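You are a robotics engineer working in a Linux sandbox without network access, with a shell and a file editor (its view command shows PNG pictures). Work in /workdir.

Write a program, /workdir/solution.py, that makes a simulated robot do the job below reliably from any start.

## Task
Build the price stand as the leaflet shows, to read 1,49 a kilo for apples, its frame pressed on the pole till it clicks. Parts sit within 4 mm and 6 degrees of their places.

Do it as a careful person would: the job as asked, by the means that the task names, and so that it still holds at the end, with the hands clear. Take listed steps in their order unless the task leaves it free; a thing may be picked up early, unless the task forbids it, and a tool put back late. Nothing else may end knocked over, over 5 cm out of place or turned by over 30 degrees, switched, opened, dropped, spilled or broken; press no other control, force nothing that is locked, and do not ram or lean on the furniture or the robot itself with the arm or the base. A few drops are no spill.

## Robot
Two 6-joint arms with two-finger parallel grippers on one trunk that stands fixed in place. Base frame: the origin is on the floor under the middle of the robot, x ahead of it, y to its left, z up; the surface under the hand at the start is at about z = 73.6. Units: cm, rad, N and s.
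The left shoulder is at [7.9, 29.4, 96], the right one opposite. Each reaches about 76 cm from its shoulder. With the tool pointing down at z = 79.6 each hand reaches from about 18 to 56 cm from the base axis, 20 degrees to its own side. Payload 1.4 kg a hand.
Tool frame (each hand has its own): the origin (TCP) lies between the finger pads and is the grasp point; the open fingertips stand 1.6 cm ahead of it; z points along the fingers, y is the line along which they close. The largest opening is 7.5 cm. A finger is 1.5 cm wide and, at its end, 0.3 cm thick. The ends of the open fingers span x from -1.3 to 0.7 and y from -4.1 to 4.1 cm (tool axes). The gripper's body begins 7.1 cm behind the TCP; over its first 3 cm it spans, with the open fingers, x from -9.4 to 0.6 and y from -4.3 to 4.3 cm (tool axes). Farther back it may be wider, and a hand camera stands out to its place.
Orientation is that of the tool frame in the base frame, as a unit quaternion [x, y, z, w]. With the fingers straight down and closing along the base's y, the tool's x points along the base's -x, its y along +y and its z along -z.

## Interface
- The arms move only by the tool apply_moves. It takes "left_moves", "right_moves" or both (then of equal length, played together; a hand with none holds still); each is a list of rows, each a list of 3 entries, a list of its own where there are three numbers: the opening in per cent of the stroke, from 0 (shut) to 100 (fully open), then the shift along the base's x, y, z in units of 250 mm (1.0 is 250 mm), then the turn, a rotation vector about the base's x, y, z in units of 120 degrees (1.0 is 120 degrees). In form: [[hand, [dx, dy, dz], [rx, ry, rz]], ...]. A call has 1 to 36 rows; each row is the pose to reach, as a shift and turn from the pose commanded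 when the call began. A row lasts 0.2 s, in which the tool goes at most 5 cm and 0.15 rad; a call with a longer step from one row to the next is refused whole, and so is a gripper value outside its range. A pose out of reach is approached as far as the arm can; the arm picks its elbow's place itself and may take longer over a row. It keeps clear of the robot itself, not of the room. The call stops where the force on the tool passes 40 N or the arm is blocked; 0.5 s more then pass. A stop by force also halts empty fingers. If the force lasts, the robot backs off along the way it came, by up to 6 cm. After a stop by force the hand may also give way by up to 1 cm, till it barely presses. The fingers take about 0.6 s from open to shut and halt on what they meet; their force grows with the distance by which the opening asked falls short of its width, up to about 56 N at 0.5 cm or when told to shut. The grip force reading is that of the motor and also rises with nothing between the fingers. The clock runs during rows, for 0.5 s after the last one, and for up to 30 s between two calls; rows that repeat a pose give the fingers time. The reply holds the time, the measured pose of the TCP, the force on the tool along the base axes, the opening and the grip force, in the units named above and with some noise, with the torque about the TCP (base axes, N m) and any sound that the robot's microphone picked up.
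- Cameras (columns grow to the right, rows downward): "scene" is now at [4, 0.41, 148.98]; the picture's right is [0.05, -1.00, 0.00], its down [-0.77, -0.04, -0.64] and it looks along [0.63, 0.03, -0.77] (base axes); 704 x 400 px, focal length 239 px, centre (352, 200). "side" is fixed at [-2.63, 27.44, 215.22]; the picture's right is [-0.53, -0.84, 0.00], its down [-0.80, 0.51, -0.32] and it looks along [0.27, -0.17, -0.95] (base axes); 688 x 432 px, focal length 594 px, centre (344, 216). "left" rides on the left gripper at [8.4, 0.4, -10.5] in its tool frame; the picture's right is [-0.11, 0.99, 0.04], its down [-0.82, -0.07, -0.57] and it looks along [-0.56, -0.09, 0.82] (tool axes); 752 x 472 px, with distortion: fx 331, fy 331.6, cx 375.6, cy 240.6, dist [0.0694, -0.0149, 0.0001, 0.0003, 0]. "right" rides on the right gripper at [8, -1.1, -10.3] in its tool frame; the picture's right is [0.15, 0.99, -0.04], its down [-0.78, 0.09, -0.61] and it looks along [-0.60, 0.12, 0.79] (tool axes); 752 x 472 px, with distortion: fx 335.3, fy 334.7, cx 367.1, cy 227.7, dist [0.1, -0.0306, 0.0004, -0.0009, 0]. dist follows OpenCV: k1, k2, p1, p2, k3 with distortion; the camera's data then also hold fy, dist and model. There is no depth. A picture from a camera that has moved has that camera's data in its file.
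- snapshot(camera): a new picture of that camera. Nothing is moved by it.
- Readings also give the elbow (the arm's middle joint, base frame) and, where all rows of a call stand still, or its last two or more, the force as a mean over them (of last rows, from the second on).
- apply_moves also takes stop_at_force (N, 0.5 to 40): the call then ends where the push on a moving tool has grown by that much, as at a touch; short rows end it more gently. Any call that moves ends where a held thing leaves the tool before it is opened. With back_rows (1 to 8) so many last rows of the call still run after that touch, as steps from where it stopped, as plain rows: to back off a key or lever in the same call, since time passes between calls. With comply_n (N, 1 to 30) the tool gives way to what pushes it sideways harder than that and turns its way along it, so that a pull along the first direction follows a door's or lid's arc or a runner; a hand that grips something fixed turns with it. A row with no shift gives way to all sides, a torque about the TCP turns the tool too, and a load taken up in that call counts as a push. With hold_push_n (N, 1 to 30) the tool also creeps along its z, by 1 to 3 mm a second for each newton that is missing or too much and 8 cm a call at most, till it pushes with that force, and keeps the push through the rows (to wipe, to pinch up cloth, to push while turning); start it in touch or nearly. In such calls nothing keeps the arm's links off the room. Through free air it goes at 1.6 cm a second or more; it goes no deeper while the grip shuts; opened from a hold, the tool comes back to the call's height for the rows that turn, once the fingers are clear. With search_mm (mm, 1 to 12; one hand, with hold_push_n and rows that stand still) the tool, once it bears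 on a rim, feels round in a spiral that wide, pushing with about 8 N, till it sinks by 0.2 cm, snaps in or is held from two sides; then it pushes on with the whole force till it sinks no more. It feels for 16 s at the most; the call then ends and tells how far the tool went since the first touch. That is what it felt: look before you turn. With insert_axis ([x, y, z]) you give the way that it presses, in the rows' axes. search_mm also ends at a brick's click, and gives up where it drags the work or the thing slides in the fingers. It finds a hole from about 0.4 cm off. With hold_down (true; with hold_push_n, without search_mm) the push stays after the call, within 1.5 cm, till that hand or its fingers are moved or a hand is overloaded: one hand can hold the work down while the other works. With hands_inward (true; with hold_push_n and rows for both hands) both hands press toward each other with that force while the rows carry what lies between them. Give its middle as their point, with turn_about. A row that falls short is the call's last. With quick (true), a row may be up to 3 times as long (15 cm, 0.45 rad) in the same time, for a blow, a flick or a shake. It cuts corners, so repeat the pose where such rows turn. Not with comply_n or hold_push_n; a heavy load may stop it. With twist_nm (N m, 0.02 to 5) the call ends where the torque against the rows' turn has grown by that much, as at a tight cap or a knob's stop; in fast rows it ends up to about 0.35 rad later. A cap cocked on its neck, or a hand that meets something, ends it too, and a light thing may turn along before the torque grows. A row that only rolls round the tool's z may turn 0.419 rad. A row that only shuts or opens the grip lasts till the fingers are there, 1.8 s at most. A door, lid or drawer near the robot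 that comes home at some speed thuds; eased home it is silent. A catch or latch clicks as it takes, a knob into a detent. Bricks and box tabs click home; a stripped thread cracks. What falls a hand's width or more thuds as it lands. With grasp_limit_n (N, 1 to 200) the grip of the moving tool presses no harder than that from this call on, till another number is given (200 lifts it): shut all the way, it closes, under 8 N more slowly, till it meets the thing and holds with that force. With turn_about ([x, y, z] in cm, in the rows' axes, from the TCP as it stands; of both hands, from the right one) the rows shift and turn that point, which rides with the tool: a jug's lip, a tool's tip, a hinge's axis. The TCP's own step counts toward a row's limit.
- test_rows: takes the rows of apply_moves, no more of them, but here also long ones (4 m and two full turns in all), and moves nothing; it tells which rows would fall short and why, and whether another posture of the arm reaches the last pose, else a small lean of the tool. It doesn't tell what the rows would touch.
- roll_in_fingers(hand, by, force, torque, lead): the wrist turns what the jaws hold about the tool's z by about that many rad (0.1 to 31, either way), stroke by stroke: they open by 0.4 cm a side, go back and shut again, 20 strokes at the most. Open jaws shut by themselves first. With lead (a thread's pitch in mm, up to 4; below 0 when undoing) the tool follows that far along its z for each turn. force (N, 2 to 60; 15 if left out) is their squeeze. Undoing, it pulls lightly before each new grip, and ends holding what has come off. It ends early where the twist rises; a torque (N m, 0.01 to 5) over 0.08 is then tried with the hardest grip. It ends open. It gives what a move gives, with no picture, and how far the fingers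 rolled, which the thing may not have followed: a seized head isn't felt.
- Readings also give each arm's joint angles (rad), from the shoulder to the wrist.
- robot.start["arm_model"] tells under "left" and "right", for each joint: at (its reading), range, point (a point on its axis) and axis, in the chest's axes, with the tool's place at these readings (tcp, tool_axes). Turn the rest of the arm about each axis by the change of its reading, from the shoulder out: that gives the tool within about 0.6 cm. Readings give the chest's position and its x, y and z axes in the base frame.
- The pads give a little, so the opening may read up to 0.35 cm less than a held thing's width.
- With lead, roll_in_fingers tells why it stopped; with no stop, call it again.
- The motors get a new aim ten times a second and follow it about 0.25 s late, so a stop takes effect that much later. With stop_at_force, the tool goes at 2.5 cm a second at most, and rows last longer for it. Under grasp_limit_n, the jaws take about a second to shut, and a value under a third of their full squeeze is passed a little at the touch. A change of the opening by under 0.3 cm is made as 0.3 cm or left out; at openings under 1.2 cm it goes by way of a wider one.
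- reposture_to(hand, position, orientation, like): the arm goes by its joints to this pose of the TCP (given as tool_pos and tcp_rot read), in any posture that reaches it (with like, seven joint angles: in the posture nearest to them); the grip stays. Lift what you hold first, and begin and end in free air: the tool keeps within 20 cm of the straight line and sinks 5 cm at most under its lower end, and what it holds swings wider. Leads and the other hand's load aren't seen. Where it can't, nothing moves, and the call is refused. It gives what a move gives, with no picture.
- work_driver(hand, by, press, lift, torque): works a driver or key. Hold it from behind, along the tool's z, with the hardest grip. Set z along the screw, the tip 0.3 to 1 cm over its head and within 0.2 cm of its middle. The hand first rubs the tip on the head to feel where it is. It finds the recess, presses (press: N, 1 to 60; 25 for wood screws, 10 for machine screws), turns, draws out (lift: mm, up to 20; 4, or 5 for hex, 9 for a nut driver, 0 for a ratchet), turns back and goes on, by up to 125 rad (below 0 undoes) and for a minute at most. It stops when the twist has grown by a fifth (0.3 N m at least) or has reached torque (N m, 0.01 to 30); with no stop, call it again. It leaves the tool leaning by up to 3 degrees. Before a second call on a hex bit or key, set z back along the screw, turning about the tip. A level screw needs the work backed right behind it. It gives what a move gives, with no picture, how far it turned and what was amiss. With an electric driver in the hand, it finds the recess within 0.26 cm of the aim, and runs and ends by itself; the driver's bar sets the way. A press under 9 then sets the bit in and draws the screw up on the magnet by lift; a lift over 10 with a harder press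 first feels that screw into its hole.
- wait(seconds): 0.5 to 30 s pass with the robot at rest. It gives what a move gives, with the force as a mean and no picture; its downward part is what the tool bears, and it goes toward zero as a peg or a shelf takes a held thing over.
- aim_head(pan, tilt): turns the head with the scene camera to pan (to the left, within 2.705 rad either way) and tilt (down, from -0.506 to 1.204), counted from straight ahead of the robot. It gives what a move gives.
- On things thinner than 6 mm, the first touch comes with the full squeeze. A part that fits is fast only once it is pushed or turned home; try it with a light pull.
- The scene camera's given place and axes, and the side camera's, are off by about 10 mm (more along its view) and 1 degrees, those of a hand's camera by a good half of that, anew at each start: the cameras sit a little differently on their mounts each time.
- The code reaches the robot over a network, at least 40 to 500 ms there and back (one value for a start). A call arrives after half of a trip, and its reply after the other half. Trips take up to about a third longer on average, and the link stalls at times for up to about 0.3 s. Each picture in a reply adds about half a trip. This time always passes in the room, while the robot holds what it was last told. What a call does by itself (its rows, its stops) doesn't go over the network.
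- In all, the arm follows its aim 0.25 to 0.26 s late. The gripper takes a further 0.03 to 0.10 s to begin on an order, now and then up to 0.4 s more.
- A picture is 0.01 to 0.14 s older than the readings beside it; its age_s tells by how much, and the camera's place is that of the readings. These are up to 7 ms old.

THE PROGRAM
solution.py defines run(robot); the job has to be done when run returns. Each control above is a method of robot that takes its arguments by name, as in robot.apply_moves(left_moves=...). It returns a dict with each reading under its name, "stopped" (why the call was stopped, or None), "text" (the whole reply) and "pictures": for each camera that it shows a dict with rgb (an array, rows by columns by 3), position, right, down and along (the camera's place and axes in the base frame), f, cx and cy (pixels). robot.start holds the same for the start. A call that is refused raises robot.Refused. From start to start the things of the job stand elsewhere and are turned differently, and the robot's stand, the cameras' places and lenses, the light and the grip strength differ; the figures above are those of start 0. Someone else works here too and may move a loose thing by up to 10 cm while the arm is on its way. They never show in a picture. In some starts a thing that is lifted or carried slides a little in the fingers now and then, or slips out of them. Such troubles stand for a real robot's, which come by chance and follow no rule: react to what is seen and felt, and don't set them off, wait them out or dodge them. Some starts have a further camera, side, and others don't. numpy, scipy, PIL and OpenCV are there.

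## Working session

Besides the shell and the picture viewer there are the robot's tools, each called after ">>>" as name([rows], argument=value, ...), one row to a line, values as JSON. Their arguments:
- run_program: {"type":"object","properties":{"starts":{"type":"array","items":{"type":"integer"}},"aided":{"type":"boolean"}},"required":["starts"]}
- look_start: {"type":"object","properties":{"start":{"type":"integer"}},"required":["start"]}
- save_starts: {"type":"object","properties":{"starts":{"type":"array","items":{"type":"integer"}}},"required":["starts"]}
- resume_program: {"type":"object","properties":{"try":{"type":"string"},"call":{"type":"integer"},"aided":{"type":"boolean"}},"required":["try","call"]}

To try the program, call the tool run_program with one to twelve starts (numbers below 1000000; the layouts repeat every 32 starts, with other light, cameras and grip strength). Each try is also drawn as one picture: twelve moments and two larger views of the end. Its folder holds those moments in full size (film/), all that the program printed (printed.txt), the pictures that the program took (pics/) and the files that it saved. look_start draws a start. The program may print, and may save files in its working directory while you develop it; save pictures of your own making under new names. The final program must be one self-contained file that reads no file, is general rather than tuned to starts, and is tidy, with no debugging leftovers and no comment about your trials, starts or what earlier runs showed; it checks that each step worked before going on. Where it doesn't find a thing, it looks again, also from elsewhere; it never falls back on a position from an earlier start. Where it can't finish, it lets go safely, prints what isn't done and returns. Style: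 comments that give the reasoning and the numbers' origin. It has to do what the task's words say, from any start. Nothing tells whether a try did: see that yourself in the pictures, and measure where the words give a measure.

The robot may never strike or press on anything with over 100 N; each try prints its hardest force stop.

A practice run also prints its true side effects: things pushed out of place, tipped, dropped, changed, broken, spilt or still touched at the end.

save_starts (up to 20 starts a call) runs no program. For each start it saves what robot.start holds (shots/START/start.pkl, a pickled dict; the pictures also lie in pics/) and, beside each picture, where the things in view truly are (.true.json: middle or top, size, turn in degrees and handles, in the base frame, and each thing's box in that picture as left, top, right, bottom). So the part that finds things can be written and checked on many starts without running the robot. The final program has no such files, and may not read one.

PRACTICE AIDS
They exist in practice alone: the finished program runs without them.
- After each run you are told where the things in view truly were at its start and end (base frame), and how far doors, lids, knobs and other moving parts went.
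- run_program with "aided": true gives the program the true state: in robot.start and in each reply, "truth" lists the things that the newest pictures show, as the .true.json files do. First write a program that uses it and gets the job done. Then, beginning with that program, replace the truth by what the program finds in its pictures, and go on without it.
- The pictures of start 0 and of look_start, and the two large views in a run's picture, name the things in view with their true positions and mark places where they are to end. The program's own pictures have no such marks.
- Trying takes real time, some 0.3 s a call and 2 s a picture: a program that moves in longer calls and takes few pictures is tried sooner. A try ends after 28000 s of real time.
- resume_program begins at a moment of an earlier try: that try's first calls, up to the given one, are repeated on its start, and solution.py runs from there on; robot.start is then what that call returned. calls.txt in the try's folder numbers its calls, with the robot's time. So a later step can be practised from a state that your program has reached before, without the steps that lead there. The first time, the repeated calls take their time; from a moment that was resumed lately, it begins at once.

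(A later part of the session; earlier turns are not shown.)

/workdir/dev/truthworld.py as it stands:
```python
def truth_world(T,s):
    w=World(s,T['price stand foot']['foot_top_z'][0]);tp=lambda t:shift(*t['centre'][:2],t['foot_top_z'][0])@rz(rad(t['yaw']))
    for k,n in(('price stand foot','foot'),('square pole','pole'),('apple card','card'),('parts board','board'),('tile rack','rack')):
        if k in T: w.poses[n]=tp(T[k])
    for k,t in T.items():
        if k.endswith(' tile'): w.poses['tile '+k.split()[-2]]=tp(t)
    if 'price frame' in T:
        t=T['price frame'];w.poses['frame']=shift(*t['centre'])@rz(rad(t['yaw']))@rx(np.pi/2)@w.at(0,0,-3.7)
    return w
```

```bash
cd /workdir; cat src/d_world.py src/e_rig.py
```

```text
# ---------------------------------------------------------------- the things
# Boxes (x0, x1, y0, y1, z0, z1, rounding), measured by fitting them to close
# pictures. All parts share one scale, which is found at each start. A part's
# origin is the middle of its bottom; its front looks along -y.

def block(x, y, z0, z1, rounding=0.03, at=(0, 0)):
    return [[at[0] - x, at[0] + x, at[1] - y, at[1] + y, z0, z1, rounding]]


def ring(outer, inner, z0, z1, at=(0, 0)):
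    (X, Y), (x, y) = outer, inner
    return [b for s in (-1, 1) for b in block((X - x) / 2, Y, z0, z1, at=(at[0] + s * (X + x) / 2, at[1]))
            + block(x, (Y - y) / 2, z0, z1, at=(at[0], at[1] + s * (Y + y) / 2))]


def frame_boxes():
    """Socket, floor, back wall, middle wall, front lip, then the posts."""
    boxes = [[-9.45, 9.45, *b] for b in ([-1.08, 1.1, 2, 2.75], [0.65, 0.94, 2.75, 7.4],
                                         [-0.26, 0.16, 2.75, 6.63], [-1.08, -0.77, 2.75, 3.3])]
    for x in (-4.6, 0, 4.6):
        boxes += [[x - 0.245, x + 0.245, -0.77, -0.26, 2.75, 5.82], [x - 0.55, x + 0.55, -1.08, -0.77, 3.3, 5.82]]
    for s in (-1, 1):
        boxes += [[*sorted([s * 9.45, s * inner]), *b] for inner, b in (
            (9.05, [0.16, 0.65, 2.75, 7.4]), (9.0, [-0.77, -0.26, 2.75, 5.82]), (8.65, [-1.08, -0.77, 3.3, 5.82]))]
    return ring((1.09, 1.09), (0.535, 0.535), 0, 2) + [b + [0.04] for b in boxes]


SLOTS = [(x, y) for y in (-4, 4) for x in (-7.2, 0, 7.2)]
POLE_HOLDER, CARD_HOLDER, PEG = (11.3, 0), (-3, 4.25), (-3, -2.2)
BOXES = {
    "foot": block(6.5, 6.5, 0, 0.8, 0.37) + ring((1.297, 1.297), (0.735, 0.735), 0.8, 3.19),
    "pole": block(0.7, 0.7, 0, 7, 0.05) + block(0.5, 0.5, 7, 8.6, 0.1),
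    "frame": frame_boxes(),
    "tile": block(2, 0.2, 0, 5.8),
    "card": block(9, 0.2, 0, 12.5),
    "board": block(13.5, 6, 0, 1, 0.17) + ring((9.75, 0.78), (9.25, 0.3), 1, 3.35, CARD_HOLDER)
    + ring((1.6, 1.6), (0.85, 0.85), 1, 3, POLE_HOLDER) + block(0.5, 0.5, 1, 2.6, at=PEG),
    "rack": block(10.5, 6, 0, 1, 0.18) + [b for at in SLOTS for b in ring((2.65, 0.77), (2.18, 0.32), 1, 2.8, at)],
    "leaflet": block(21, 0.2, 0, 28),
}
# Fewer and fuller boxes, for keeping clear.
HULLS = {
    **BOXES,
    "foot": BOXES["foot"][:1] + block(1.3, 1.3, 0.8, 3.2),
    "frame": block(1.09, 1.09, 0, 2) + block(9.45, 1.09, 2, 5.82) + block(9.45, 0.6, 5.82, 7.4, at=(0, 0.34)),
    "board": BOXES["board"][:1] + BOXES["board"][-1:] + block(9.75, 0.78, 1, 3.35, at=CARD_HOLDER)
    + block(1.6, 1.6, 1, 3, at=POLE_HOLDER),
    "rack": BOXES["rack"][:1] + [b for at in SLOTS for b in block(2.65, 0.77, 1, 2.8, at=at)],
    "leaflet": block(21.5, 1.5, 0, 28.5, at=(0, 1)) + block(21.5, 8, 0, 8, at=(0, 8)),
}
# The robot's own platform, the mast of its head and the feet of its arms.
TRUNK = [[-12, 15.5, -45, 45, 60, 89.5], [-9, 3, -5, 5, 89, 160], [2, 10, 26, 34, 89, 97], [2, 10, -34, -26, 89, 97]]


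def kind_of(name):
    return name.split()[0]


class World:
    """Where the things are believed to be, and the room that they leave."""

    def __init__(self, scale, table):
        self.scale, self.table = scale, table
        self.shapes = {kind: Shape(boxes, 1 if kind == "leaflet" else scale) for kind, boxes in BOXES.items()}
        self.poses = {}
        self.rests = {}     # name: (what it rests on, how loosely, its seat there if it has one)

    def shape(self, name):
        return self.shapes[kind_of(name)]

    def at(self, x, y, z):
        """A shift given in the parts' nominal measures."""
        return shift(x * self.scale, y * self.scale, z * self.scale)

    def level(self, M):
        """The nearest pose that stands flat on the table."""
        return shift(*M[:2, 3], self.table) @ rz(yaw_of(M))

    def hull(self, name):
        return np.array(HULLS[kind_of(name)])[:, :6] * (1 if name == "leaflet" else self.scale)

    def move(self, name, M):
        """Puts a thing elsewhere, with all that rests on it."""
        for other, (parent, _, _) in self.rests.items():
            if parent == name and other in self.poses:
                self.move(other, M @ inv(self.poses[name]) @ self.poses[other])
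        self.poses[name] = M

    def family(self, name):
        """A thing and all that rests on it."""
        return [name] + [n for other, rest in self.rests.items() if rest[0] == name for n in self.family(other)]

    def company(self, name):
        """All that rests, directly or not, on the same thing as this one."""
        parent = self.rests[name][0]
        return self.company(parent) if parent in self.poses else self.family(name)

    def balls(self, name, M=np.eye(4), radius=0.2):
        """Small balls along the edges of a thing's hull."""
        points = []
        for box in self.hull(name):
            lo, hi = box[0::2] + radius, np.maximum(box[1::2] - radius, box[0::2] + radius)
            axes = [np.linspace(a, b, int(np.ceil((b - a) / 2.5 - 0.1)) + 1) for a, b in zip(lo, hi)]
            points += list(np.transpose(grid(*axes)))
        return placed(M, np.c_[points, np.full(len(points), radius)])

    def room(self, balls, without=(), only=None, table=True):
        """The least gap between the balls and the things, for each set of balls."""
        names = [n for n in only or self.poses if n not in without]
        boxes = [(self.poses[n], box) for n in names for box in self.hull(n)]
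        gap = np.full(balls.shape[:-1], 9.0)
        if only is None:
            boxes += [(np.eye(4), np.array(box)) for box in TRUNK]
            if table:
                gap = np.minimum(gap, balls[..., 2] - balls[..., 3] - self.table)
        points, radii, gap = balls[..., :3].reshape(-1, 3), balls[..., 3].ravel(), gap.ravel()
        for M, box in boxes:
            beyond = np.abs(apply(inv(M @ shift(*(box[0::2] + box[1::2]) / 2)), points)) - (box[1::2] - box[0::2]) / 2
            outside = np.maximum(beyond, 0)
            gap = np.minimum(gap, np.sqrt(np.einsum("ij,ij->i", outside, outside)) - radii)
        return gap.reshape(balls.shape[:-1]).min(-1)


def gap_between(a, b):
    """The least gap between two sets of balls."""
    squares = (np.sum(a[..., :3] ** 2, -1)[..., :, None] + np.sum(b[..., :3] ** 2, -1)[..., None, :]
               - 2 * a[..., :3] @ np.swapaxes(b[..., :3], -1, -2))
    return (np.sqrt(np.maximum(squares, 0)) - a[..., :, None, 3] - b[..., None, :, 3]).min((-1, -2))


def find_route(start, goal, room, rng):
    """Corners of a way in joint space on which `room` stays at 2 cm, or near the
    ends at what it is there. Corners are drawn round the two ends and between
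    them, mostly with the shoulder drawn back, which lifts the hand."""
    reach = vec(40, 40, 35, 25, 20, 12)     # cm that a rad of each joint moves the hand
    ends = np.minimum(room(np.array([start, goal])) - 0.25, 2)

    def length(a, b):
        return norm((b - a) * reach, axis=-1)

    def free(a, b):
        for step in (12, 1.5):
            path = np.linspace(a, b, int(length(a, b) / step) + 3)[1:-1]
            need = np.minimum(ends[0] + 0.1 * length(start, path), ends[1] + 0.1 * length(path, goal))
            if np.any(room(path) < np.minimum(need, 2)):
                return False
        return True

    if free(start, goal):
        return [goal]
    middles = start + rng.choice([0, 0, 0.25, 0.5, 0.75, 1, 1], (1000, 1)) * (goal - start)
    spread = rng.uniform(0.2, 1.6, (1000, 1)) * (rng.normal(size=(1000, 6)) * [0.25, 0.2, 0.3, 0.3, 0.25, 0.3]
                                                 - [0, 0.3, 0, 0, 0, 0])
    corners = np.clip(middles + spread, LOWEST + 0.1, HIGHEST - 0.1)
    corners = corners[room(corners) > 2.5]
    trees = [[start]], [[goal]]
    for corner in sorted(corners, key=lambda q: length(start, q) + length(q, goal))[::2]:
        ways = []
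        for tree in trees:
            nearest = sorted(tree[1:], key=lambda way: length(way[-1], corner) + 10 * len(way))[:1]
            way = next((way + [corner] for way in tree[:1] + nearest if free(way[-1], corner)), None)
            if way:
                tree.append(way)
                ways.append(way)
        if len(ways) == 2:
            return ways[0][1:] + ways[1][-2::-1]
    return None
# ------------------------------------------------------- moving and looking
# How loosely a thing rests: standard deviations of three shifts and three turns.

ON_TABLE = (0.4, 0.4, 0.03, 0.003, 0.003, 0.03)
STANDING = (0.15, 0.15, 0.02, 0.04, 0.02, 0.04)
LYING = (0.4, 0.4, 0.4, 0.05, 0.05, 0.05)
# Between the pads, in the tool's axes: a part can only slide and turn along them.
GRIPPED = (0.3, 0.04, 0.3, 0.012, 0.06, 0.012)
# What the readings may be off by, at the tool; measured against the cameras.
READING = vec(0.6, 0.6, 0.6, 0.04, 0.04, 0.04)
FOUND = 0.33    # share of matching edge points; clutter gives about 0.2
# The finger's outline that faces the hand camera: x, thickness behind the pad, z.
FINGER_LINE = np.array([[0.92, 1.99, -5.08], [0.76, 0.62, -1.4], [0.55, 0.26, 1.53], [0.55, 0, 1.53],
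                        [-0.53, 0, 1.57], [-1.8, 0, 0.15], [-4.14, 0, -3.5]])
HAND_BODY = Solid(np.transpose(grid([-9.4, 0.8], [-6.2, 6.2], [-10, -6.6])))
# Swung outward, the arms hide nothing of the table from the head.
PARKED = {"left": vec(0.85, 0, 1.6, 1.2, 0, 0), "right": vec(-0.85, 0, 1.6, 1.2, 0, 0)}


class Rig:
    """Both arms, the cameras and what they have found out about the things."""

    def __init__(self, robot):
        self.robot = robot
        self.left, self.right = self.arms = Arm(robot, "left"), Arm(robot, "right")
        self.rng = np.random.default_rng(0)
        self.world = None

    def other(self, arm):
        return self.right if arm is self.left else self.left

    def view(self, camera):
        return View(self.robot.snapshot(camera=camera)["pictures"][camera])

    def place(self, name):
        """A thing's pose; a held one goes with its hand."""
        for arm in self.arms:
            if arm.held:
                self.world.move(arm.held, arm.tool @ arm.in_hand)
        return self.world.poses.get(name)

    def room(self, arm, q, width=None, without=(), alone=False):
        """The least gap round the arm at these joint angles, with what it holds
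        or else with an empty hand of that width. `alone` leaves the other arm out."""
        self.place(None)
        if width is None:
            load = self.world.balls(arm.held, arm.in_hand) if arm.held else ()
            balls, without = arm.balls(q, max(arm.width, arm.opening), load), (arm.held, *without)
        else:
            balls = arm.balls(q, width)
        gap = self.world.room(balls, without)
        gap = np.minimum(gap, gap_between(balls[..., :2, :], balls[..., 9:, :]) + 1)
        if not alone:
            other = self.other(arm)
            gap = np.minimum(gap, gap_between(balls, other.balls(other.q, other.width)))
        return gap

    def strain(self, arm, tools, widths, without=(), alone=True):
        """The cost of each tool pose: it grows as slack and room run out."""
        q, slack = arm.joints(tools)
        cost, near = np.full(slack.shape, np.inf), slack > 0
        if near.any():
            room = self.room(arm, q[near], np.broadcast_to(widths, slack.shape)[near], without, alone)
            cost[near] = np.where(room > 0.1, 2 / (0.5 + slack[near]) + 0.4 / np.maximum(room, 0.1), np.inf)
        return cost

    def go(self, arm, goal):
        """Takes an arm to joint angles on a free way; the other steps aside if need be."""
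        route = find_route(arm.q, goal, lambda q: self.room(arm, q), self.rng)
        other = self.other(arm)
        tight = self.room(arm, goal) < min(3, self.room(arm, goal, alone=True))
        if (route is None or tight) and not other.held and not self.parked(other):
            self.park(other)
            return self.go(arm, goal)
        if route is None:
            raise Trouble(f"no free way for the {arm.side} arm")
        arm.travel(route)

    def parked(self, arm):
        return np.abs(arm.q - PARKED[arm.side]).max() < 0.2

    def park(self, arm):
        if not self.parked(arm):
            route = find_route(arm.q, PARKED[arm.side], lambda q: self.room(arm, q), self.rng)
            if route is None:
                raise Trouble(f"no free way back for the {arm.side} arm")
            arm.travel(route)

    def hiders(self, arm, own):
        """The arm's parts as (shape, pose, margin), for its own camera or another."""
        fingers = [Solid(piece * [1, s, 1]) for piece in finger_corners(arm.width) for s in (1, -1)]
        parts = [(finger, arm.tool, 0.07 if own else 0.25) for finger in fingers] + [(HAND_BODY, arm.tool, 0.2)]
        return parts if own else parts + [(Balls(arm.balls(arm.q, arm.width)[:16]), np.eye(4), 0.3)]

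    def face(self, arm, points, merit, distances, without=()):
        """Takes the hand's camera to where it sees the points, if it can. `merit`
        rates the directions from the points to the camera."""
        middle = np.mean(points, axis=0)
        azimuth, elevation, distance = grid(np.arange(24) * np.pi / 12, rad([8, 20, 32, 45, 60, 75]), distances)
        eyes = shift(*middle) @ rz(azimuth) @ ry(-elevation) @ shift(distance, 0, 0) @ ry(-np.pi / 2)
        # The fingers fill one half of the picture, so aim 14 degrees off its middle.
        tools = eyes[:, None] @ rz(np.arange(12) * np.pi / 6) @ rx(-0.25) @ inv(arm.mount)
        q, slack = arm.joints(tools)
        self.place(None)
        hiders = self.hiders(self.other(arm), False) + [
            (self.world.shape(n), M, 0) for n, M in self.world.poses.items() if n not in without]
        score = np.full(slack.shape, -np.inf)
        for i in np.flatnonzero(slack.max(1) > 1):
            eye = eyes[i, :3, 3]
            hidden = np.any([s.hides(apply(inv(M), eye), apply(inv(M), points), m) for s, M, m in hiders], axis=0)
            score[i] = merit(unit(eye - middle)) - 2 * hidden.mean() - 0.01 * distance[i]
        score = np.where(slack > 1, score - 0.05 * norm(q - arm.q, axis=-1), -np.inf).ravel()
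        q = q.reshape(-1, 6)[np.argsort(-score)[:np.isfinite(score).sum()]]
        for goal in q[self.room(arm, q) > 3][:12:2] if len(q) else ():
            route = find_route(arm.q, goal, lambda q: self.room(arm, q), self.rng)
            if route:
                arm.travel(route)
                return True
        return False

    def calibrate(self, arm, view):
        """The camera's given place in the hand is about 0.5 cm off. Its own
        fingers show the true one, which is what grasping needs."""
        fit = Fit()
        fit.add_view("camera", view, arm.mount)
        fit.tie("base", "camera", (0.4, 0.4, 0.7, 0.01, 0.01, 0.01))
        line = FINGER_LINE + [0, arm.width / 2, 0]
        fit.add_body("fingers", Outline([line, line * [1, -1, 1]]), np.eye(4), on="base")
        starts = [{"camera": shift(x, y, z) @ arm.mount} for z in (-1.2, 0, 1.2)
                  for x, y in ((0, 0), (0.5, 0), (-0.5, 0), (0, 0.5), (0, -0.5))]
        best_of(fit, starts, (16, 8, 4, 2))
        return fit.quality()[0], fit.poses["camera"]



    def scene(self, names, views):
        """A fit of both hands' cameras and the named things, tied as they rest."""
        world, fit = self.world, Fit()
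        self.place(None)
        fit.views = views
        for arm in self.arms:
            fit.poses[arm.side] = arm.camera
            fit.tie("base", arm.side, arm.doubt * READING, at=inv(arm.mount))
            for own, seen_by in ((True, [arm.side]), (False, [self.other(arm).side, "scene"])):
                for shape, M, margin in self.hiders(arm, own):
                    fit.add_block(shape, M, margin, arm.side, seen_by)
        for name, M in world.poses.items():
            if name in names:
                fit.add_body(name, world.shape(name), M)
            else:
                fit.add_block(world.shape(name), M, 0.3)
        for name in names:
            parent, sigma, seat = world.rests[name]
            arm = next((arm for arm in self.arms if arm.side == parent), None)
            if arm:
                fit.tie(parent, name, GRIPPED, inv(arm.mount) @ arm.squared(), at=inv(arm.in_hand))
            elif parent in names:
                fit.tie(parent, name, sigma, seat)
            else:
                fit.tie("base", name, sigma, world.level(world.poses[name]) if sigma is ON_TABLE else None)
        return fit

    def look(self, arms, names, focus=()):
        """Fits new pictures from these hands and learns from them where the
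        tools and the named things are. Those in focus may have slid a little;
        they have to be found. Returns how well each thing matched."""
        fit = self.scene(names, {arm.side: self.view(arm.side) for arm in arms})
        for arm in arms:
            marks = [n for n in names if n != arm.held]
            if marks:
                found = search(fit, arm.side, marks, arm.doubt, self.rng, int(2 + 5 * arm.doubt))
                starts = [{arm.side: M} for M in [arm.camera] + found]
                for start in starts if arm.held in names else ():
                    start[arm.held] = start[arm.side] @ inv(arm.mount) @ arm.in_hand
                views, fit.views = fit.views, {arm.side: fit.views[arm.side]}
                best_of(fit, starts, (7, 4, 3), marks)
                fit.views = views
        fit.solve((5, 3, 2))
        for name in focus:
            best_of(fit, [{}] + [{name: M} for M in self.alternatives(fit, name)], (3, 2), [name])
        self.last = fit
        quality = {name: fit.quality(name)[0] for name in names}
        missing = [name for name in focus if quality[name] < FOUND]
        if missing:
            raise Trouble(f"the {' and the '.join(missing)} can't be seen where expected")
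        for arm in self.arms:
            arm.error = inv(forward(arm.side, arm.q)) @ fit.poses[arm.side] @ inv(arm.mount)
            if arm in arms and (len(arms) == 2 or names != [arm.held]):
                arm.checked = forward(arm.side, arm.q)
            if arm.held in names:
                arm.in_hand = inv(arm.tool) @ fit.poses[arm.held]
        for name in sorted(names, key=lambda n: -len(self.world.family(n))):
            self.world.move(name, fit.poses[name])
        return quality

    def alternatives(self, fit, name, count=3):
        """Other likely poses of a thing within the play of its rest. Thin parts
        have pairs of close edges, between which a local fit can slip."""
        _, _, _, weight = next(tie for tie in fit.ties if tie[1] == name)
        steps = self.rng.normal(size=(1500, 6)) * self.rng.uniform(0.3, 2.5, (1500, 1)) @ np.linalg.inv(weight).T
        poses = fit.poses[name] @ pose(Rotation.from_rotvec(steps[:, 3:]).as_matrix(), steps[:, :3])
        corners = self.world.balls(name)[:, :3]
        chosen = [fit.poses[name]]
        for M in poses[np.argsort(-fit.rate(name, poses))[:60]]:
            if len(chosen) <= count and norm(apply(np.array(chosen), corners) - apply(M, corners), axis=2).max(1).min() > 0.3:
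                chosen.append(M)
        return chosen[1:]
```

```bash
cd /workdir; cat src/g_hands.py src/h_job.py
```

```text
# ------------------------------------------------------------------ grasping

class Grasps:
    """All the ways to hold a kind of part, as arrays: the tool's pose in the
    part's axes, a lean that the part is given first, the width between the pads,
    the opening to come with, and a cost."""

    def __init__(self, world, kind):
        rows = []

        def add(points, axes, pitches, width, cost, depth=0.0, leans=(0,), spare=2.6):
            for point, roll, pitch, lean in itertools.product(points, (0, np.pi), rad(pitches), rad(leans)):
                tool = world.at(*point) @ axes @ rz(roll) @ ry(pitch) @ shift(0, 0, -depth)
                opening = min(width * world.scale + spare + 2 * point[2] * abs(lean), STROKE)
                rows.append((tool, rx(lean), width * world.scale, opening,
                             cost + pitch ** 2 + 20 * abs(lean) + (0.1 * abs(point[0]) if kind == "card" else 0)))

        across = rz(np.pi / 2) @ DOWN
        if kind == "foot":
            for axes in (DOWN, across):
                add([(0, 0, 2.3)], axes, range(-50, 51, 10), 2.594, 0, depth=0.6)
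        if kind == "pole":
            for axes in (DOWN, across):
                add([(0, 0, 5.8)], axes, range(-90, 91, 15), 1.4, 0)
        if kind == "frame":
            # By its faces over the socket, to mount it; across its height or by
            # the socket, to lift it off its front.
            add([(0, -0.07, 5.3)], DOWN, range(-20, 21, 10), 2.02, 0)
            for y, cost in ((1.0, 1), (1.4, 2)):
                add([(x, y, 4.7) for x in (-7, -5.5, 5.5, 7)], rx(np.pi / 2), range(-50, 51, 10), 5.4, cost, spare=1.7)
            add([(0, 0.1, 0.9)], rx(np.pi / 2) @ rz(np.pi / 2), range(-60, 61, 10), 2.18, 4, depth=1.1)
        if kind == "tile":
            add([(0, 0, 5.0)], DOWN, range(-40, 41, 10), 0.4, 0, depth=0.6, leans=(-6, 0, 6))
            add([(0, 0, 5.0)], across, range(-50, 51, 10), 4.0, 4, depth=0.8, spare=1.8)
        if kind == "card":
            add([(x, 0, 11) for x in (-7.5, -4, 0, 4, 7.5)], DOWN, range(-90, 91, 15), 0.4, 0,
                leans=(-12, -8, -4, 0, 4, 8, 12))
        self.tool, self.lean, self.width, self.opening, self.cost = map(np.array, zip(*rows))


# How far a part is lifted to get clear, and how far above its seat it may be let go.
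LIFT = {"foot": 1.5, "pole": 3.5, "frame": 3, "tile": 3, "card": 3.5}
DROP = {"foot": 0, "pole": 0, "frame": 0, "tile": 2, "card": 0}
BACK = shift(0, 0, -6)      # the tool before a grasp: its fingertips are 3 cm or more from the part
# How well the open hand has to sit: along the pads it matters little.
SNUG = vec(0.3, 0.1, 0.2, 0.02, 0.04, 0.02)
HANDOVER = 4                # cost of changing hands


class Hands(Rig):
    """Picking parts up and passing them from hand to hand."""

    def holder(self, name):
        return next((arm for arm in self.arms if arm.held == name), None)

    def pick_costs(self, arm, name, grasps):
        tools = self.place(name) @ grasps.lean @ grasps.tool
        ways = [tools, tools @ BACK] + [shift(0, 0, LIFT[kind_of(name)]) @ tools] * (not self.holder(name))
        strains = [self.strain(arm, way, grasps.opening, alone=not self.holder(name)) for way in ways]
        return grasps.cost + np.max(strains, axis=0)

    def put_costs(self, arm, name, tools, widths, goals):
        """The cost of putting a part down with each grasp, for each goal."""
        before, costs = self.place(name), []
        saved, arm.held, self.other(arm).held = (arm.held, self.other(arm).held), None, None
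        for goal in goals:
            self.world.move(name, goal @ self.world.at(0, 0, DROP[kind_of(name)]))
            low = self.world.poses[name] @ tools
            costs.append(np.maximum(self.strain(arm, low, widths + 1), self.strain(arm, shift(0, 0, 5) @ low, widths + 1)))
        arm.held, self.other(arm).held = saved
        self.world.move(name, before)
        return np.array(costs)

    def meeting(self, giver, name, grasp, grasps, costs):
        """Joint angles at which the giver can hold a part out, in the air between
        the arms, so that the other hand gets it by a grasp of low cost."""
        taker = self.other(giver)
        gap = gap_between(giver.hand(grasp, 6), taker.hand(grasps.tool, grasps.opening))
        costs = np.where((gap > 0.7) & (grasps.lean[:, 1, 2] == 0), costs + grasps.cost + 1 / np.maximum(gap, 0.7), np.inf)
        good = np.argsort(costs)[:min(20, np.isfinite(costs).sum())]
        parts = pose(Rotation.from_quat(self.rng.normal(size=(4000, 4))).as_matrix(),
                     self.rng.uniform((28, -10, 96), (44, 10, 108), (4000, 3)))
        q, slack = giver.joints(parts @ grasp)
        parts, q, slack = parts[slack > 3], q[slack > 3], slack[slack > 3]
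        tools = parts[:, None] @ grasps.tool[good]
        theirs, spare = taker.joints(tools)
        spare = np.minimum(np.minimum(spare, taker.joints(tools @ BACK)[1]), slack[:, None])
        cost = np.where(spare > 3, costs[good] + 6 / np.maximum(spare, 3) + 0.15 * norm(q - giver.q, axis=1)[:, None], np.inf)
        for i, j in zip(*np.unravel_index(np.argsort(cost, axis=None)[:min(300, np.isfinite(cost).sum())], cost.shape)):
            a, b = giver.balls(q[i], 6, self.world.balls(name, inv(grasp))), taker.balls(theirs[i, j], STROKE)
            if gap_between(a[:16], b[:16]) > 3 and self.world.room(np.r_[a, b], without=[name]) > 3:
                return q[i]
        return None

    def fetch(self, name, goals):
        """Gets a part into a hand that can put it at one of the goals."""
        grasps = Grasps(self.world, kind_of(name))
        puts = {arm: self.put_costs(arm, name, grasps.tool, grasps.width, goals).min(0) for arm in self.arms}

        def choose():
            giver, options = self.holder(name), []
            for arm in self.arms:
                if arm is not giver:
                    picks = self.pick_costs(arm, name, grasps)
                    picks += 0.2 * norm(arm.joints(self.place(name) @ grasps.tool @ BACK)[0] - arm.q, axis=1)
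                    options += [(cost, arm, i, True) for i, cost in enumerate(picks + puts[arm])]
                    if not giver:
                        options += [(cost, arm, i, False) for i, cost in enumerate(picks + HANDOVER + puts[self.other(arm)].min())]
            for cost, arm, i, direct in sorted(options, key=lambda option: option[0])[:40]:
                if np.isfinite(cost) and (direct or self.meeting(arm, name, grasps.tool[i], grasps, puts[self.other(arm)]) is not None):
                    return arm, i
            raise Trouble(f"no hand can reach the {name}")

        arm = self.holder(name) or self.take(name, grasps, choose)
        if np.isinf(self.put_costs(arm, name, inv(arm.in_hand)[None], vec(arm.width), goals).min()):
            q = self.meeting(arm, name, inv(arm.in_hand), grasps, puts[self.other(arm)])
            if q is None:
                raise Trouble(f"the {name} can't change hands")
            self.go(arm, q)
            self.look([arm], [name], [name])
            arm = self.take(name, grasps, choose)
        return arm

    def take(self, name, grasps, choose):
        """Grasps a part by sight and gets it clear of what held it. The grasp is
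        chosen anew after the first look, which shows what the arm can truly reach."""
        marks, giver = self.world.company(name), self.holder(name)
        for _ in range(4):
            arm, i = choose()
            grasp, eyes = grasps.lean[i] @ grasps.tool[i], [arm, giver] if giver else [arm]
            arm.opening = grasps.opening[i]
            distance, angle = apart(arm.tool, self.place(name) @ grasp @ BACK)
            if distance < 3 and angle < 0.25 and arm.doubt < 0.25:
                break
            self.go(arm, arm.joints(self.place(name) @ grasp @ BACK)[0])
            self.look(eyes, marks, [name])
        arm.line(self.place(name) @ grasp @ shift(0, 0, -3.5))
        self.look(eyes, marks, [name])
        arm.settle(self.place(name) @ grasp @ shift(0, 0, -3.5), 2 * SNUG)
        arm.line(self.place(name) @ grasp, 0.7)
        self.look(eyes, marks, [name])
        arm.settle(self.place(name) @ grasp, SNUG)
        part = self.place(name) @ grasps.lean[i]
        arm.grip(0)
        if not max(grasps.width[i] - 0.55, 0.03) < arm.width < grasps.width[i] + 0.35:
            arm.grip(grasps.opening[i])
            raise Trouble(f"the fingers didn't close on the {name} as they should")
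        arm.held, arm.grasp, arm.in_hand = name, grasps.tool[i], inv(arm.tool) @ part
        arm.in_hand = arm.squared()
        self.world.rests[name] = (arm.side, GRIPPED, None)
        if giver:
            self.release(giver, 2.5)
            marks = [name]
        else:
            up = part[:3, 2] if part[2, 2] > 0.9 else UP
            arm.line(shift(*LIFT[kind_of(name)] * up) @ arm.tool, 0.6)
        self.look([arm], [name] + [n for n in marks if n != name], [name])
        return arm

    def release(self, arm, by):
        """Opens the fingers by so much and draws the hand back."""
        arm.held = None
        arm.grip(arm.width + by)
        arm.line(arm.tool @ shift(0, 0, -5), 0.8)


# ------------------------------------------------------------------- the job

class Joint:
    """Where a part belongs, and its way in. The fits have half a millimetre of
    play, less than the arms can hit. So the part comes tilted and off to one
    side, dips one corner into the opening, is drawn sideways till that corner
    meets the wall, and is only then set upright."""

    def __init__(self, parent, seat, depth, corner, tilt, way):
        self.parent, self.seat, self.depth = parent, seat, depth
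        self.corner, self.tilt, self.way = corner, vec(*tilt, 0), way

    def poses(self, world):
        """The way as poses in the seat's axes; its heights count from the rim."""
        return [shift(x, y, z + self.depth * world.scale) @ turn(share * self.tilt, world.scale * vec(*self.corner, 0))
                for x, y, z, share in self.way]


def pocket(x):
    """A tile comes down ahead of the middle wall and then slides down along it."""
    return Joint("frame", (x, -0.515, 2.75), 3.07, (-2, 0), (0.03, -0.08),
                 [(0.2, -0.25, 1.2, 1), (0.2, -0.25, 0.1, 1), (0.2, 0.15, 0, 1), (0.2, 0.15, -0.4, 1),
                  (-0.15, 0.12, -0.5, 1), (0, 0.03, -1, 0)])


# In the leaflet's order.
JOINTS = {
    "pole": Joint("foot", (0, 0, 0.8), 2.39, (0.7, 0.7), (-0.12, 0.12),
                  [(-0.25, -0.25, 0.5, 1), (-0.25, -0.25, -0.35, 1), (0.2, 0.2, -0.45, 1), (0.05, 0.05, -0.9, 0)]),
    "frame": Joint("pole", (0, 0, 7), 1.6, (0.535, 0.535), (-0.12, 0.12),
                   [(0.25, 0.25, 0.5, 1), (0.25, 0.25, -0.35, 1), (-0.2, -0.2, -0.45, 1), (-0.05, -0.05, -0.9, 0)]),
    "tile one": pocket(-6.9), "tile four": pocket(-2.3), "tile nine": pocket(2.3), "tile kilo": pocket(6.9),
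    # The card passes behind the tiles, then slides down along the back wall.
    "card": Joint("frame", (0, 0.405, 2.75), 4.65, (9, 0), (0, 0.03),
                  [(-0.25, 0.05, 1.6, 1), (-0.25, 0.05, 0.6, 1), (-0.25, -0.2, 0.3, 1), (-0.25, -0.2, -0.4, 1),
                   (-0.25, 0.15, -0.45, 1), (0.15, 0.15, -0.6, 1), (0, 0.1, -1.6, 0)]),
}
SEATED = (0.03, 0.03, 0.03, 0.02, 0.02, 0.025)
ENTERED = (0.04, 0.04, 0.6, 0.02, 0.02, 0.025)


class Job(Hands):
    """The leaflet's steps."""

    def place_foot(self, station):
        world = self.world
        goals = station @ rz(np.arange(4) * np.pi / 2)
        arm = self.fetch("foot", goals)
        goal = goals[np.argmin(self.put_costs(arm, "foot", inv(arm.in_hand)[None], vec(arm.width), goals))]
        self.go(arm, arm.joints(shift(0, 0, 3) @ goal @ inv(arm.in_hand))[0])
        self.look([arm], ["foot"], ["foot"])
        arm.line(shift(0, 0, -0.5) @ goal @ inv(arm.in_hand), 0.5)
        world.move("foot", world.level(self.place("foot")))
        world.rests["foot"] = ("table", ON_TABLE, None)
        self.release(arm, 3)
        self.look([arm], ["foot"], ["foot"])

    def watch(self, arm, name, goal):
        """Brings the other hand's camera to where it sees the joint from the
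        side, across the line of sight of the camera that rides with the part."""
        other, (x, _, _) = self.other(arm), self.world.shape(name).hi.max(0)
        x = 1 if name == "frame" else x
        points = apply(goal, np.transpose(grid([-x, x], [-0.5, 0.5], [0, 2])))
        own, front = unit((arm.camera - goal)[:3, 3] * [1, 1, 0]), -goal[:3, 1] * (JOINTS[name].parent == "frame")
        there = self.face(other, points, lambda u: 2 * abs(np.cross(u, own)[2]) + 0.3 * u @ front - 2 * (u[2] - 0.35) ** 2,
                          (22, 26, 30, 35), without=self.world.company(JOINTS[name].parent) + [name])
        return [arm, other] if there else [arm]

    def insert(self, name):
        world, joint = self.world, JOINTS[name]
        seats = world.at(*joint.seat) @ rz(np.arange(4 if joint.parent != "frame" else 1) * np.pi / 2)
        if name == "frame":
            seats = seats[[np.argmin(apart(world.poses["pole"] @ seats, self.station)[1])]]
        arm = self.fetch(name, world.poses[joint.parent] @ seats)
        seat = seats[np.argmin(self.put_costs(arm, name, inv(arm.in_hand)[None], vec(arm.width), world.poses[joint.parent] @ seats))]
        marks, way = world.company(joint.parent) + [name], joint.poses(world)

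        def tool(M):
            return world.poses[joint.parent] @ seat @ M @ inv(arm.in_hand)

        def height():
            return (inv(world.poses[joint.parent] @ seat) @ self.place(name))[2, 3]

        self.go(arm, arm.joints(tool(shift(0, 0, 3) @ way[0]))[0])
        self.look([arm], marks, [name, joint.parent])
        eyes = self.watch(arm, name, world.poses[joint.parent] @ seat @ shift(0, 0, joint.depth * world.scale))
        self.look(eyes, marks, [name, joint.parent])
        self.mark(name)
        for _ in range(4):
            arm.line(tool(way[0]), 0.5)
            for _ in range(3):
                self.look(eyes, marks, [name, joint.parent])
                if apart(arm.tool @ arm.in_hand, tool(way[0]) @ arm.in_hand)[0] < 0.25:
                    break
                arm.settle(tool(way[0]), vec(0.1, 0.1, 0.25, 0.02, 0.02, 0.012), arm.in_hand)
            arm.trace([tool(M) for M in way[1:]], 0.15)
            self.look(eyes, marks, [name])
            print("height over rim", height() - joint.depth * world.scale)
            if height() < way[-1][2, 3] + 0.4:
                break
            arm.line(shift(0, 0, way[0][2, 3] - height()) @ arm.tool, 0.3)
        else:
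            raise Trouble(f"the {name} doesn't go in")
        low = 0.9 if kind_of(name) == "tile" else -0.3
        arm.line(tool(shift(0, 0, low)), 0.3)
        self.look(eyes, marks, [name])
        print("height", height())
        if name == "frame":
            for force in (10, 18, 26):
                text = arm.line(tool(np.eye(4)), 0.3, push=force)
                print(force, self.robot.rep[arm.side + "_ft_force"], height())
                if "click" in text:
                    break
            self.look(eyes, marks, [name])
            print("height", height())
            arm.line(arm.tool)
        world.rests[name] = (joint.parent, ENTERED, seat)
        self.release(arm, 1.0)
        world.poses[name] = world.poses[joint.parent] @ seat
        self.look(eyes, marks, [name])
        print("height", height())
        world.rests[name] = (joint.parent, SEATED, seat)
```

```bash
cd /workdir; cat dev/harness.py dev/x_1.py dev/replay.py dev/ks.py dev/lib.py; cat runs/020_start0/printed.txt | tail -80; ls runs/020_start0
```

```text
import pickle,os,time,glob,traceback
np.set_printoptions(precision=2,suppress=True,linewidth=200)
exec(open('/workdir/dev/bundle.py').read())
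exec(open('/workdir/dev/truthworld.py').read())
class Proxy:
    def __init__(s,r,n=0): s.r=r;s.n=n;s.start=r.start;s.Refused=r.Refused;s.truth={t['name']:t for t in r.start.get('truth',[])};s.verbose=False
    def __getattr__(s,k):
        f=getattr(s.r,k)
        def call(**kw):
            s.n+=1;rep=f(**kw);s.rep=rep
            for t in rep.get('truth') or []: s.truth[t['name']]=t
            t=rep.get('text','')
            if rep.get('stopped') or 'sound' in t.lower() or 'click' in t.lower() or 'thud' in t.lower():
                print(f'   [{s.n}] {k}: stopped={rep.get("stopped")}',[l for l in t.split('\n') if not any(l.startswith(x) for x in('left_','right_','chest','head pan','t:'))])
            return rep
        return call
def deg(x): return np.r_[x[:3],np.degrees(x[3:])]
_look=Rig.look
def look(self,arms,names,focus=(),**kw):
    before={n:self.place(n) for n in names};e0={a.side:a.tool for a in arms};d=[round(float(a.doubt),2) for a in arms];t=time.time();self.last=None
    with open('looks.pkl','ab') as fh: pickle.dump((self.robot.n,dumps(self),[a.side for a in arms],names,focus,kw),fh)
    try: r=_look(self,arms,names,focus,**kw)
    finally:
        f=self.last
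        if f is not None:
            print(f' look[{self.robot.n}] {"+".join(a.side[0] for a in arms)} doubt{d} {time.time()-t:.1f}s',' '.join(f'{n.split()[-1]}:'+'/'.join(f'{f.quality(n,v)[0]:.2f}' for v in f.views) for n in names),
              *[f'd{a.side[0]}{deg(twist(inv(e0[a.side])@a.tool))}' for a in arms],*[f'd_{n}{deg(twist(inv(before[n])@self.place(n)))}' for n in focus])
            for v in f.views: cv2.imwrite(f'k{self.robot.n:03d}{v[0]}.jpg',draw(f,v,2,True)[...,::-1],[1,88])
    return r
Rig.look=look
import sys,types
_m=sys.modules['sol']=types.ModuleType('sol')
for _k,_v in list(globals().items()):
    if isinstance(_v,type) and _v.__module__==__name__: _v.__module__='sol';setattr(_m,_k,_v)
def dumps(g):
    r,last,sh=g.robot,getattr(g,'last',None),g.world.shapes;g.robot=g.left.robot=g.right.robot=g.last=g.world.shapes=None
    b=pickle.dumps((r.n,g.__dict__));g.robot=g.left.robot=g.right.robot=r;g.last=last;g.world.shapes=sh
    return b
def save(g,tag):
    open(f'state_{tag}.pkl','wb').write(dumps(g));print(f'== checkpoint {tag} at call {g.robot.n}')
def load(cls,robot,path):
    n,d=pickle.loads(open(path,'rb').read() if isinstance(path,str) else path);g=cls.__new__(cls);g.__dict__=d
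    g.robot=g.left.robot=g.right.robot=Proxy(robot,n);g.world.shapes=World(g.world.scale,0).shapes
    for k,(p,s,seat) in g.world.rests.items():
        if tuple(s)==ON_TABLE: g.world.rests[k]=(p,ON_TABLE,seat)
    return g
def aided_world(g):
    robot=g.robot
    for a in g.arms:
        ql,a.mount=g.calibrate(a,View(robot.start['pictures'][a.side]));print('calibrated',a.side,round(ql,2))
        a.travel([PARKED[a.side]])
    robot.aim_head(pan=.1,tilt=.95);robot.snapshot(camera='scene');T=robot.truth
    w=g.world=truth_world(T,T['parts board']['size'][0]/27)
    if 'leaflet' in T:
        t=T['leaflet'];w.poses['leaflet']=shift(*t['centre'][:2],w.table)@rz(rad(t['yaw']))@shift(0,-8,0)
    for n in w.poses:
        w.rests[n]=('table',ON_TABLE,None) if n in('foot','board','rack','leaflet') else ('table',LYING,None) if n=='frame' else ('rack' if 'tile' in n else 'board',STANDING,None)
Job.mark=lambda g,n:save(g,n.split()[-1])
def run(robot):
    g=Job(Proxy(robot));aided_world(g);w=g.world
    g.station=shift(33,-1,w.table)@rz(rad(-45))
    g.place_foot(g.station)
    for n in JOINTS: print('=====',n);g.insert(n)
    for a in g.arms: g.park(a)
# offline replay of recorded looks
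import glob,json,pickle,sys,time,os
for _f in sorted(glob.glob('/workdir/src/*.py')): exec(compile(open(_f).read(),_f,'exec'))
exec(open('/workdir/dev/harness.py').read());Rig.look=_look
def looks(run):
    d=glob.glob(f'/workdir/runs/{run}*')[0];out={};fh=open(d+'/looks.pkl','rb')
    files=sorted((f for f in glob.glob(d+'/pics/*.png') if not f.split('/')[-1].startswith('000_')),key=lambda f:int(f.split('/')[-1].split('_')[0]))
    calls=[int(l.split()[0]) for l in open(d+'/calls.txt') if 'snapshot' in l];pic=dict(zip(calls[::-1],files[::-1]))
    while True:
        try: r=pickle.load(fh)
        except EOFError: break
        out[r[0]+len(r[2])]=(*r,pic)
    return out
class Player:
    Refused=Exception;start={}
    def __init__(s,n,pic): s.n=n;s.pic=pic
    def snapshot(s,camera):
        s.n+=1;f=s.pic[s.n];assert camera in f.split('/')[-1],(camera,f);p=json.load(open(f[:-3]+'json'));p['rgb']=cv2.imread(f)[...,::-1]
        return dict(pictures={camera:p})
def state(rec):
    n,b,sides,names,focus,kw,pic=rec;g=load(Job,Player(n,pic),b)
    return g,[getattr(g,s) for s in sides],names,focus
def again(rec):
    g,arms,names,focus=state(rec)
    try: g.look(arms,names,focus,**rec[5])
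    except Trouble as e: print('TROUBLE',e)
    return g
# ks.py run scale names...  : sheet of the debug drawings
import sys,glob,cv2,numpy as np
exec(open('/workdir/dev/bundle.py').read())
d=glob.glob(f'/workdir/runs/{sys.argv[1]}*')[0];h=int(sys.argv[2]);ims=[]
for k in sys.argv[3:]:
    for f in sorted(glob.glob(f'{d}/k{k}*.jpg')):
        im=cv2.imread(f)[...,::-1];s=min(h/im.shape[0],1.6*h/im.shape[1],1.5);im=cv2.resize(im,None,fx=s,fy=s,interpolation=cv2.INTER_AREA).copy()
        cv2.putText(im,f.split('/')[-1][1:-4],(2,14),0,.5,(255,0,255),2);ims.append(im)
sheet(ims,'/workdir/pics/m.png',1800)
import glob,json,pickle,sys,time,os
for _f in sorted(glob.glob('/workdir/src/*.py')): exec(compile(open(_f).read(),_f,'exec'))
np.set_printoptions(precision=2,suppress=True,linewidth=180)
SC={int(k):v for k,v in json.load(open('/workdir/dev/scales.json')).items()}
exec(open('/workdir/dev/bundle.py').read())
def truth(s):
    T={}
    for f in sorted(glob.glob(f'/workdir/shots/{s}/pics/*.true.json')):
        for t in json.load(open(f))['things']: T[t['name']]=t
    return T
def start(s): return pickle.load(open(f'/workdir/shots/{s}/start.pkl','rb'))
class Fake:
    def __init__(s,st): s.start=st
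exec(open('/workdir/dev/truthworld.py').read())
def data(s): return pickle.load(open(sorted(glob.glob(f'/workdir/runs/*_start{s}/data.pkl'))[-1],'rb'))
calibrated left 0.92
calibrated right 0.95
 look[6] l doubt[1.0] 1.5s foot:0.90 dl[ 0.05 -0.16  0.03  0.32 -2.38 -1.7 ] d_foot[ 0.01  0.08  0.   -0.    0.01 -0.98]
 look[8] l doubt[0.38] 1.0s foot:0.85 dl[-0.   -0.01  0.02  0.04 -0.22 -0.06] d_foot[-0.    0.05  0.    0.   -0.01 -0.22]
 look[10] l doubt[0.34] 1.1s foot:0.81 dl[-0.01 -0.   -0.04  0.01 -0.25 -0.  ] d_foot[-0.03  0.01 -0.    0.    0.    0.  ]
 look[13] l doubt[0.21] 1.0s foot:0.80 dl[ 0.  0.  0. -0. -0.  0.] d_foot[ 0.02 -0.    0.01 -0.2  -0.04  0.01]
 look[15] l doubt[1.0] 1.3s foot:0.82 dl[ 0.  0.  0. -0.  0. -0.] d_foot[ 0.07 -0.    0.04 -0.09  1.35 -0.2 ]
 look[19] l doubt[1.0] 1.5s foot:0.91 dl[-0.1  -0.08  0.05 -2.92  2.43  0.06] d_foot[-0.05  0.04  0.   -0.02 -0.01  0.  ]
===== pole
 look[21] l doubt[1.0] 1.4s board:0.72 pole:0.72 card:0.80 dl[-0.11  0.   -0.25 -0.87  0.19  0.04] d_pole[-0.02  0.04 -0.    0.78  0.15 -0.16]
 look[23] l doubt[0.38] 1.4s board:0.76 pole:0.71 card:0.81 dl[ 0.02 -0.01  0.05  0.5  -0.22 -0.04] d_pole[ 0.03  0.01 -0.   -0.42 -0.14 -0.39]
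 look[26] l doubt[0.35] 1.3s board:0.75 pole:0.74 card:0.76 dl[ 0.01  0.01 -0.05  0.14 -0.02 -0.01] d_pole[ 0.05 -0.09 -0.01 -0.42 -0.14 -0.31]
 look[30] l doubt[0.37] 1.2s pole:0.82 board:0.76 card:0.79 dl[-0.    0.01  0.1   0.08 -0.23  0.08] d_pole[-0.06 -0.04 -0.14 -0.68  0.41 -0.08]
 look[32] l doubt[1.0] 1.5s foot:0.92 pole:0.77 dl[-0.14  0.07 -0.15  4.67  0.79  0.17] d_pole[ 0.09 -0.37  0.15 -4.48  0.57 -0.28] d_foot[ 0.07  0.04 -0.   -0.01  0.02 -0.11]
 look[36] l+r doubt[0.2, 1.0] 3.0s foot:0.91/0.88 pole:0.72/0.75 dl[ 0.02 -0.01 -0.01  0.15  0.05  0.05] dr[-0.24 -0.66  0.06  1.57  1.06 -2.77] d_pole[-0.09 -0.01  0.09  0.05 -0.13 -0.08] d_foot[ 0.01 -0.01 -0.   -0.01 -0.02 -0.09]
== checkpoint pole at call 36
 look[39] l+r doubt[0.45, 0.2] 2.8s foot:0.94/0.87 pole:0.71/0.69 dl[-0.    0.03  0.02  0.31  0.28 -0.03] dr[ 0.    0.   -0.    0.07  0.01 -0.07] d_pole[-0.02  0.01 -0.02 -0.23  0.3   0.03] d_foot[-0.02  0.02  0.    0.02  0.    0.  ]
 look[43] l+r doubt[0.42, 0.2] 2.6s foot:0.91/0.87 pole:0.77/0.73 dl[ 0.08 -0.03  0.1   0.27 -0.01 -0.24] dr[-0.01 -0.01  0.01  0.05  0.03  0.04] d_pole[-0.06 -0.06 -0.16 -0.3   0.52  0.26]
height over rim -0.058320353279946335
 look[47] l+r doubt[0.41, 0.2] 2.9s foot:0.91/0.87 pole:0.71/0.77 dl[ 0.08  0.08 -0.02 -0.43 -0.25  0.48] dr[ 0.02 -0.02 -0.   -0.06  0.   -0.03] d_pole[-0.06  0.12  0.11  0.51 -1.   -0.53] d_foot[-0.    0.02 -0.    0.02 -0.01  0.11]
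 look[51] l+r doubt[0.47, 0.2] 2.6s foot:0.87/0.85 pole:0.78/0.77 dl[-0.04 -0.22 -0.08 -0.51 -0.08 -0.5 ] dr[-0.03  0.01  0.01 -0.    0.03  0.05] d_pole[ 0.13 -0.18 -0.    0.42  0.09  0.57]
height over rim -1.382593550563421
 look[54] l+r doubt[0.26, 0.2] 2.6s foot:0.90/0.84 pole:0.72/0.19 dl[-0.03  0.11  0.13  0.62  0.19 -0.09] dr[ 0.04  0.01 -0.04  0.05  0.    0.04] d_pole[-0.04  0.07 -0.15 -0.46  0.73  0.07]
height -0.07767857864043037
 look[58] l+r doubt[0.39, 0.2] 2.4s foot:0.92/0.84 pole:0.76/0.63 dl[-0.01 -0.05  0.1   0.26  0.22  0.01] dr[-0.    0.01  0.01  0.03 -0.02 -0.05] d_pole[ 0.01 -0.    0.01 -0.17 -0.06 -0.39]
height 0.007877539790868582
===== frame
 look[60] l doubt[1.0] 1.4s frame:0.85 dl[-0.19 -0.15 -0.22  0.26  0.49 -0.42] d_frame[ 0.08 -0.1   0.06  0.38  0.08 -0.65]
 look[62] l doubt[0.32] 1.0s frame:0.81 dl[-0.03 -0.01 -0.    0.02 -0.03 -0.06] d_frame[ 0.11 -0.01  0.03 -0.07 -0.25  0.04]
 look[64] l doubt[0.35] 1.0s frame:0.82 dl[-0.03 -0.    0.03 -0.06 -0.1  -0.06] d_frame[ 0.11  0.1   0.    0.33 -0.24  0.58]
 look[67] l doubt[0.32] 0.9s frame:0.84 dl[ 0.  0. -0.  0.  0.  0.] d_frame[ 0.02  0.07  0.01  0.28 -0.12  0.4 ]
 look[69] l doubt[1.0] 1.3s frame:0.91 dl[ 0.  0. -0.  0.  0.  0.] d_frame[-0.01  0.01 -0.   -0.05  0.03  0.12]
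 look[73] r+l doubt[1.0, 1.0] 2.7s frame:0.63/0.89 dr[ 0.24  0.25  0.29 -1.71 -0.25 -0.22] dl[ 0.33  0.18  0.25 -1.35 -0.08 -0.31] d_frame[ 0.3  -0.37  0.17 -1.4   0.33 -0.06]
 look[76] r+l doubt[0.35, 0.2] 2.2s frame:0.69/0.90 dr[ 0.13  0.01 -0.08 -0.06  0.2  -0.07] dl[ 0.03 -0.04  0.   -0.02 -0.01 -0.04] d_frame[ 0.03  0.01 -0.04  0.04 -0.02  0.04]
 look[80] r+l doubt[0.36, 0.2] 2.3s frame:0.57/0.92 dr[-0.02  0.01 -0.03 -0.29 -0.1   0.01] dl[-0.01 -0.01  0.   -0.08  0.03 -0.03] d_frame[-0.01 -0.   -0.   -0.13  0.02  0.08]
 look[86] r doubt[0.23] 1.3s frame:0.66 dr[-0. -0.  0.  0. -0.  0.] d_frame[ 0.04 -0.04 -0.07 -0.61 -0.37  0.02]
 look[88] r doubt[1.0] 1.4s foot:0.96 pole:0.78 frame:0.70 dr[ 0.09  0.79  0.02 -1.89 -1.13  0.47] d_frame[ 0.07  0.89 -0.02  1.19 -1.83 -1.06] d_pole[-0.36 -0.03 -0.01  0.72  0.44  1.07]
 look[91] r+l doubt[0.2, 1.0] 3.1s foot:0.94/0.90 pole:0.92/0.67 frame:0.70/0.64 dr[ 0.01  0.01 -0.05  0.26  0.29  0.17] dl[ 0.48  0.07 -0.53  0.4  -0.57 -0.62] d_frame[-0.03 -0.02  0.06 -0.4   0.42 -0.16] d_pole[ 0.07 -0.01 -0.   -0.89 -1.03 -0.16]
== checkpoint frame at call 91
 look[94] r+l doubt[0.39, 0.2] 2.6s foot:0.97/0.92 pole:0.00/0.62 frame:0.69/0.64 dr[-0.1   0.04  0.   -0.03 -0.18 -0.12] dl[ 0.01  0.02 -0.01 -0.15  0.16  0.02] d_frame[ 0.1   0.05 -0.03  0.18 -0.16  0.08] d_pole[-0.07  0.03  0.01  0.55  0.81  0.24]
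 look[99] r+l doubt[0.24, 0.2] 2.7s foot:0.98/0.90 pole:0.00/0.62 frame:0.71/0.65 dr[-0.01  0.01  0.04 -0.07  0.03  0.06] dl[-0.   -0.01 -0.01 -0.05  0.04 -0.04] d_frame[ 0.01  0.02 -0.05  0.02  0.01 -0.08] d_pole[-0.02  0.01 -0.   -0.14 -0.13 -0.02]
 look[103] r+l doubt[0.5, 0.2] 2.7s foot:0.97/0.90 pole:0.00/0.64 frame:0.71/0.67 dr[-0.06 -0.14 -0.08  0.38  0.16  0.28] dl[-0.02  0.01 -0.   -0.04 -0.05 -0.04] d_frame[ 0.07 -0.15  0.05 -0.14  0.04 -0.15]
height over rim -1.2116767061210072
 look[106] r+l doubt[0.24, 0.2] 2.6s foot:0.98/0.92 pole:0.00/0.67 frame:0.72/0.69 dr[ 0.08 -0.02  0.04  0.13 -0.07 -0.05] dl[-0.02 -0.04  0.03  0.03  0.04  0.06] d_frame[-0.07 -0.03 -0.02 -0.05 -0.18  0.08]
height 0.11982293099266883
10 [-2.7, -1.6, 9.0] -0.11704412284372268
18 [1.9, 0.4, 15.8] -0.2929521335206573
26 [-1.4, -1.5, 27.1] -0.808716666148797
 look[111] r+l doubt[0.29, 0.2] 2.8s foot:0.76/0.90 pole:0.00/0.57 frame:0.69/0.67 dr[ 0.27  0.15 -0.64 -0.78 -0.05 -0.02] dl[ 0.06 -0.02 -0.01 -0.01  0.1  -0.01] d_frame[-0.11  0.21  0.77  0.87  0.83 -0.22]
height -0.02886288093799294
   [113] apply_moves: stopped=stopped in row 1 (right hand): the force on the tool passed its limit at 60 N (the readings are from after the stop); the commanded pose is now the measured one ["right joints allow a turn about the tool's z of: [0.698, -3.491]", 'stops so far: 1, the hardest at 60 N', 'stopped in row 1 (right hand): the force on the tool passed its limit at 60 N (the readings are from after the stop); the commanded pose is now the measured one']
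Traceback (most recent call last):
  File "solution.py", line 1449, in run
    for n in JOINTS: print('=====',n);g.insert(n)
                                      ~~~~~~~~^^^
  File "solution.py", line 1382, in insert
    self.release(arm, 1.0)
    ~~~~~~~~~~~~^^^^^^^^^^
  File "solution.py", line 1261, in release
    arm.grip(arm.width + by)
    ~~~~~~~~^^^^^^^^^^^^^^^^
  File "solution.py", line 352, in grip
    self.send([self.aim] * 2)
    ~~~~~~~~~^^^^^^^^^^^^^^^^
  File "solution.py", line 270, in send
    raise Trouble(f"the {self.side} arm was stopped ({reply['stopped'] or 'out of reach'})")
sol.Trouble: the right arm was stopped (stopped in row 1 (right hand): the force on the tool passed its limit at 60 N (the readings are from after the stop); the commanded pose is now the measured one)
calls.txt
film
film.png
k006l.jpg
k008l.jpg
k010l.jpg
k013l.jpg
k015l.jpg
k019l.jpg
k021l.jpg
k023l.jpg
k026l.jpg
k030l.jpg
k032l.jpg
k036l.jpg
k036r.jpg
k039l.jpg
k039r.jpg
k043l.jpg
k043r.jpg
k047l.jpg
k047r.jpg
k051l.jpg
k051r.jpg
k054l.jpg
k054r.jpg
k058l.jpg
k058r.jpg
k060l.jpg
k062l.jpg
k064l.jpg
k067l.jpg
k069l.jpg
k073l.jpg
k073r.jpg
k076l.jpg
k076r.jpg
k080l.jpg
k080r.jpg
k086r.jpg
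k088r.jpg
k091l.jpg
k091r.jpg
k094l.jpg
k094r.jpg
k099l.jpg
k099r.jpg
k103l.jpg
k103r.jpg
k106l.jpg
k106r.jpg
k111l.jpg
k111r.jpg
looks.pkl
pics
printed.txt
solution.py
state_frame.pkl
state_pole.pkl
```

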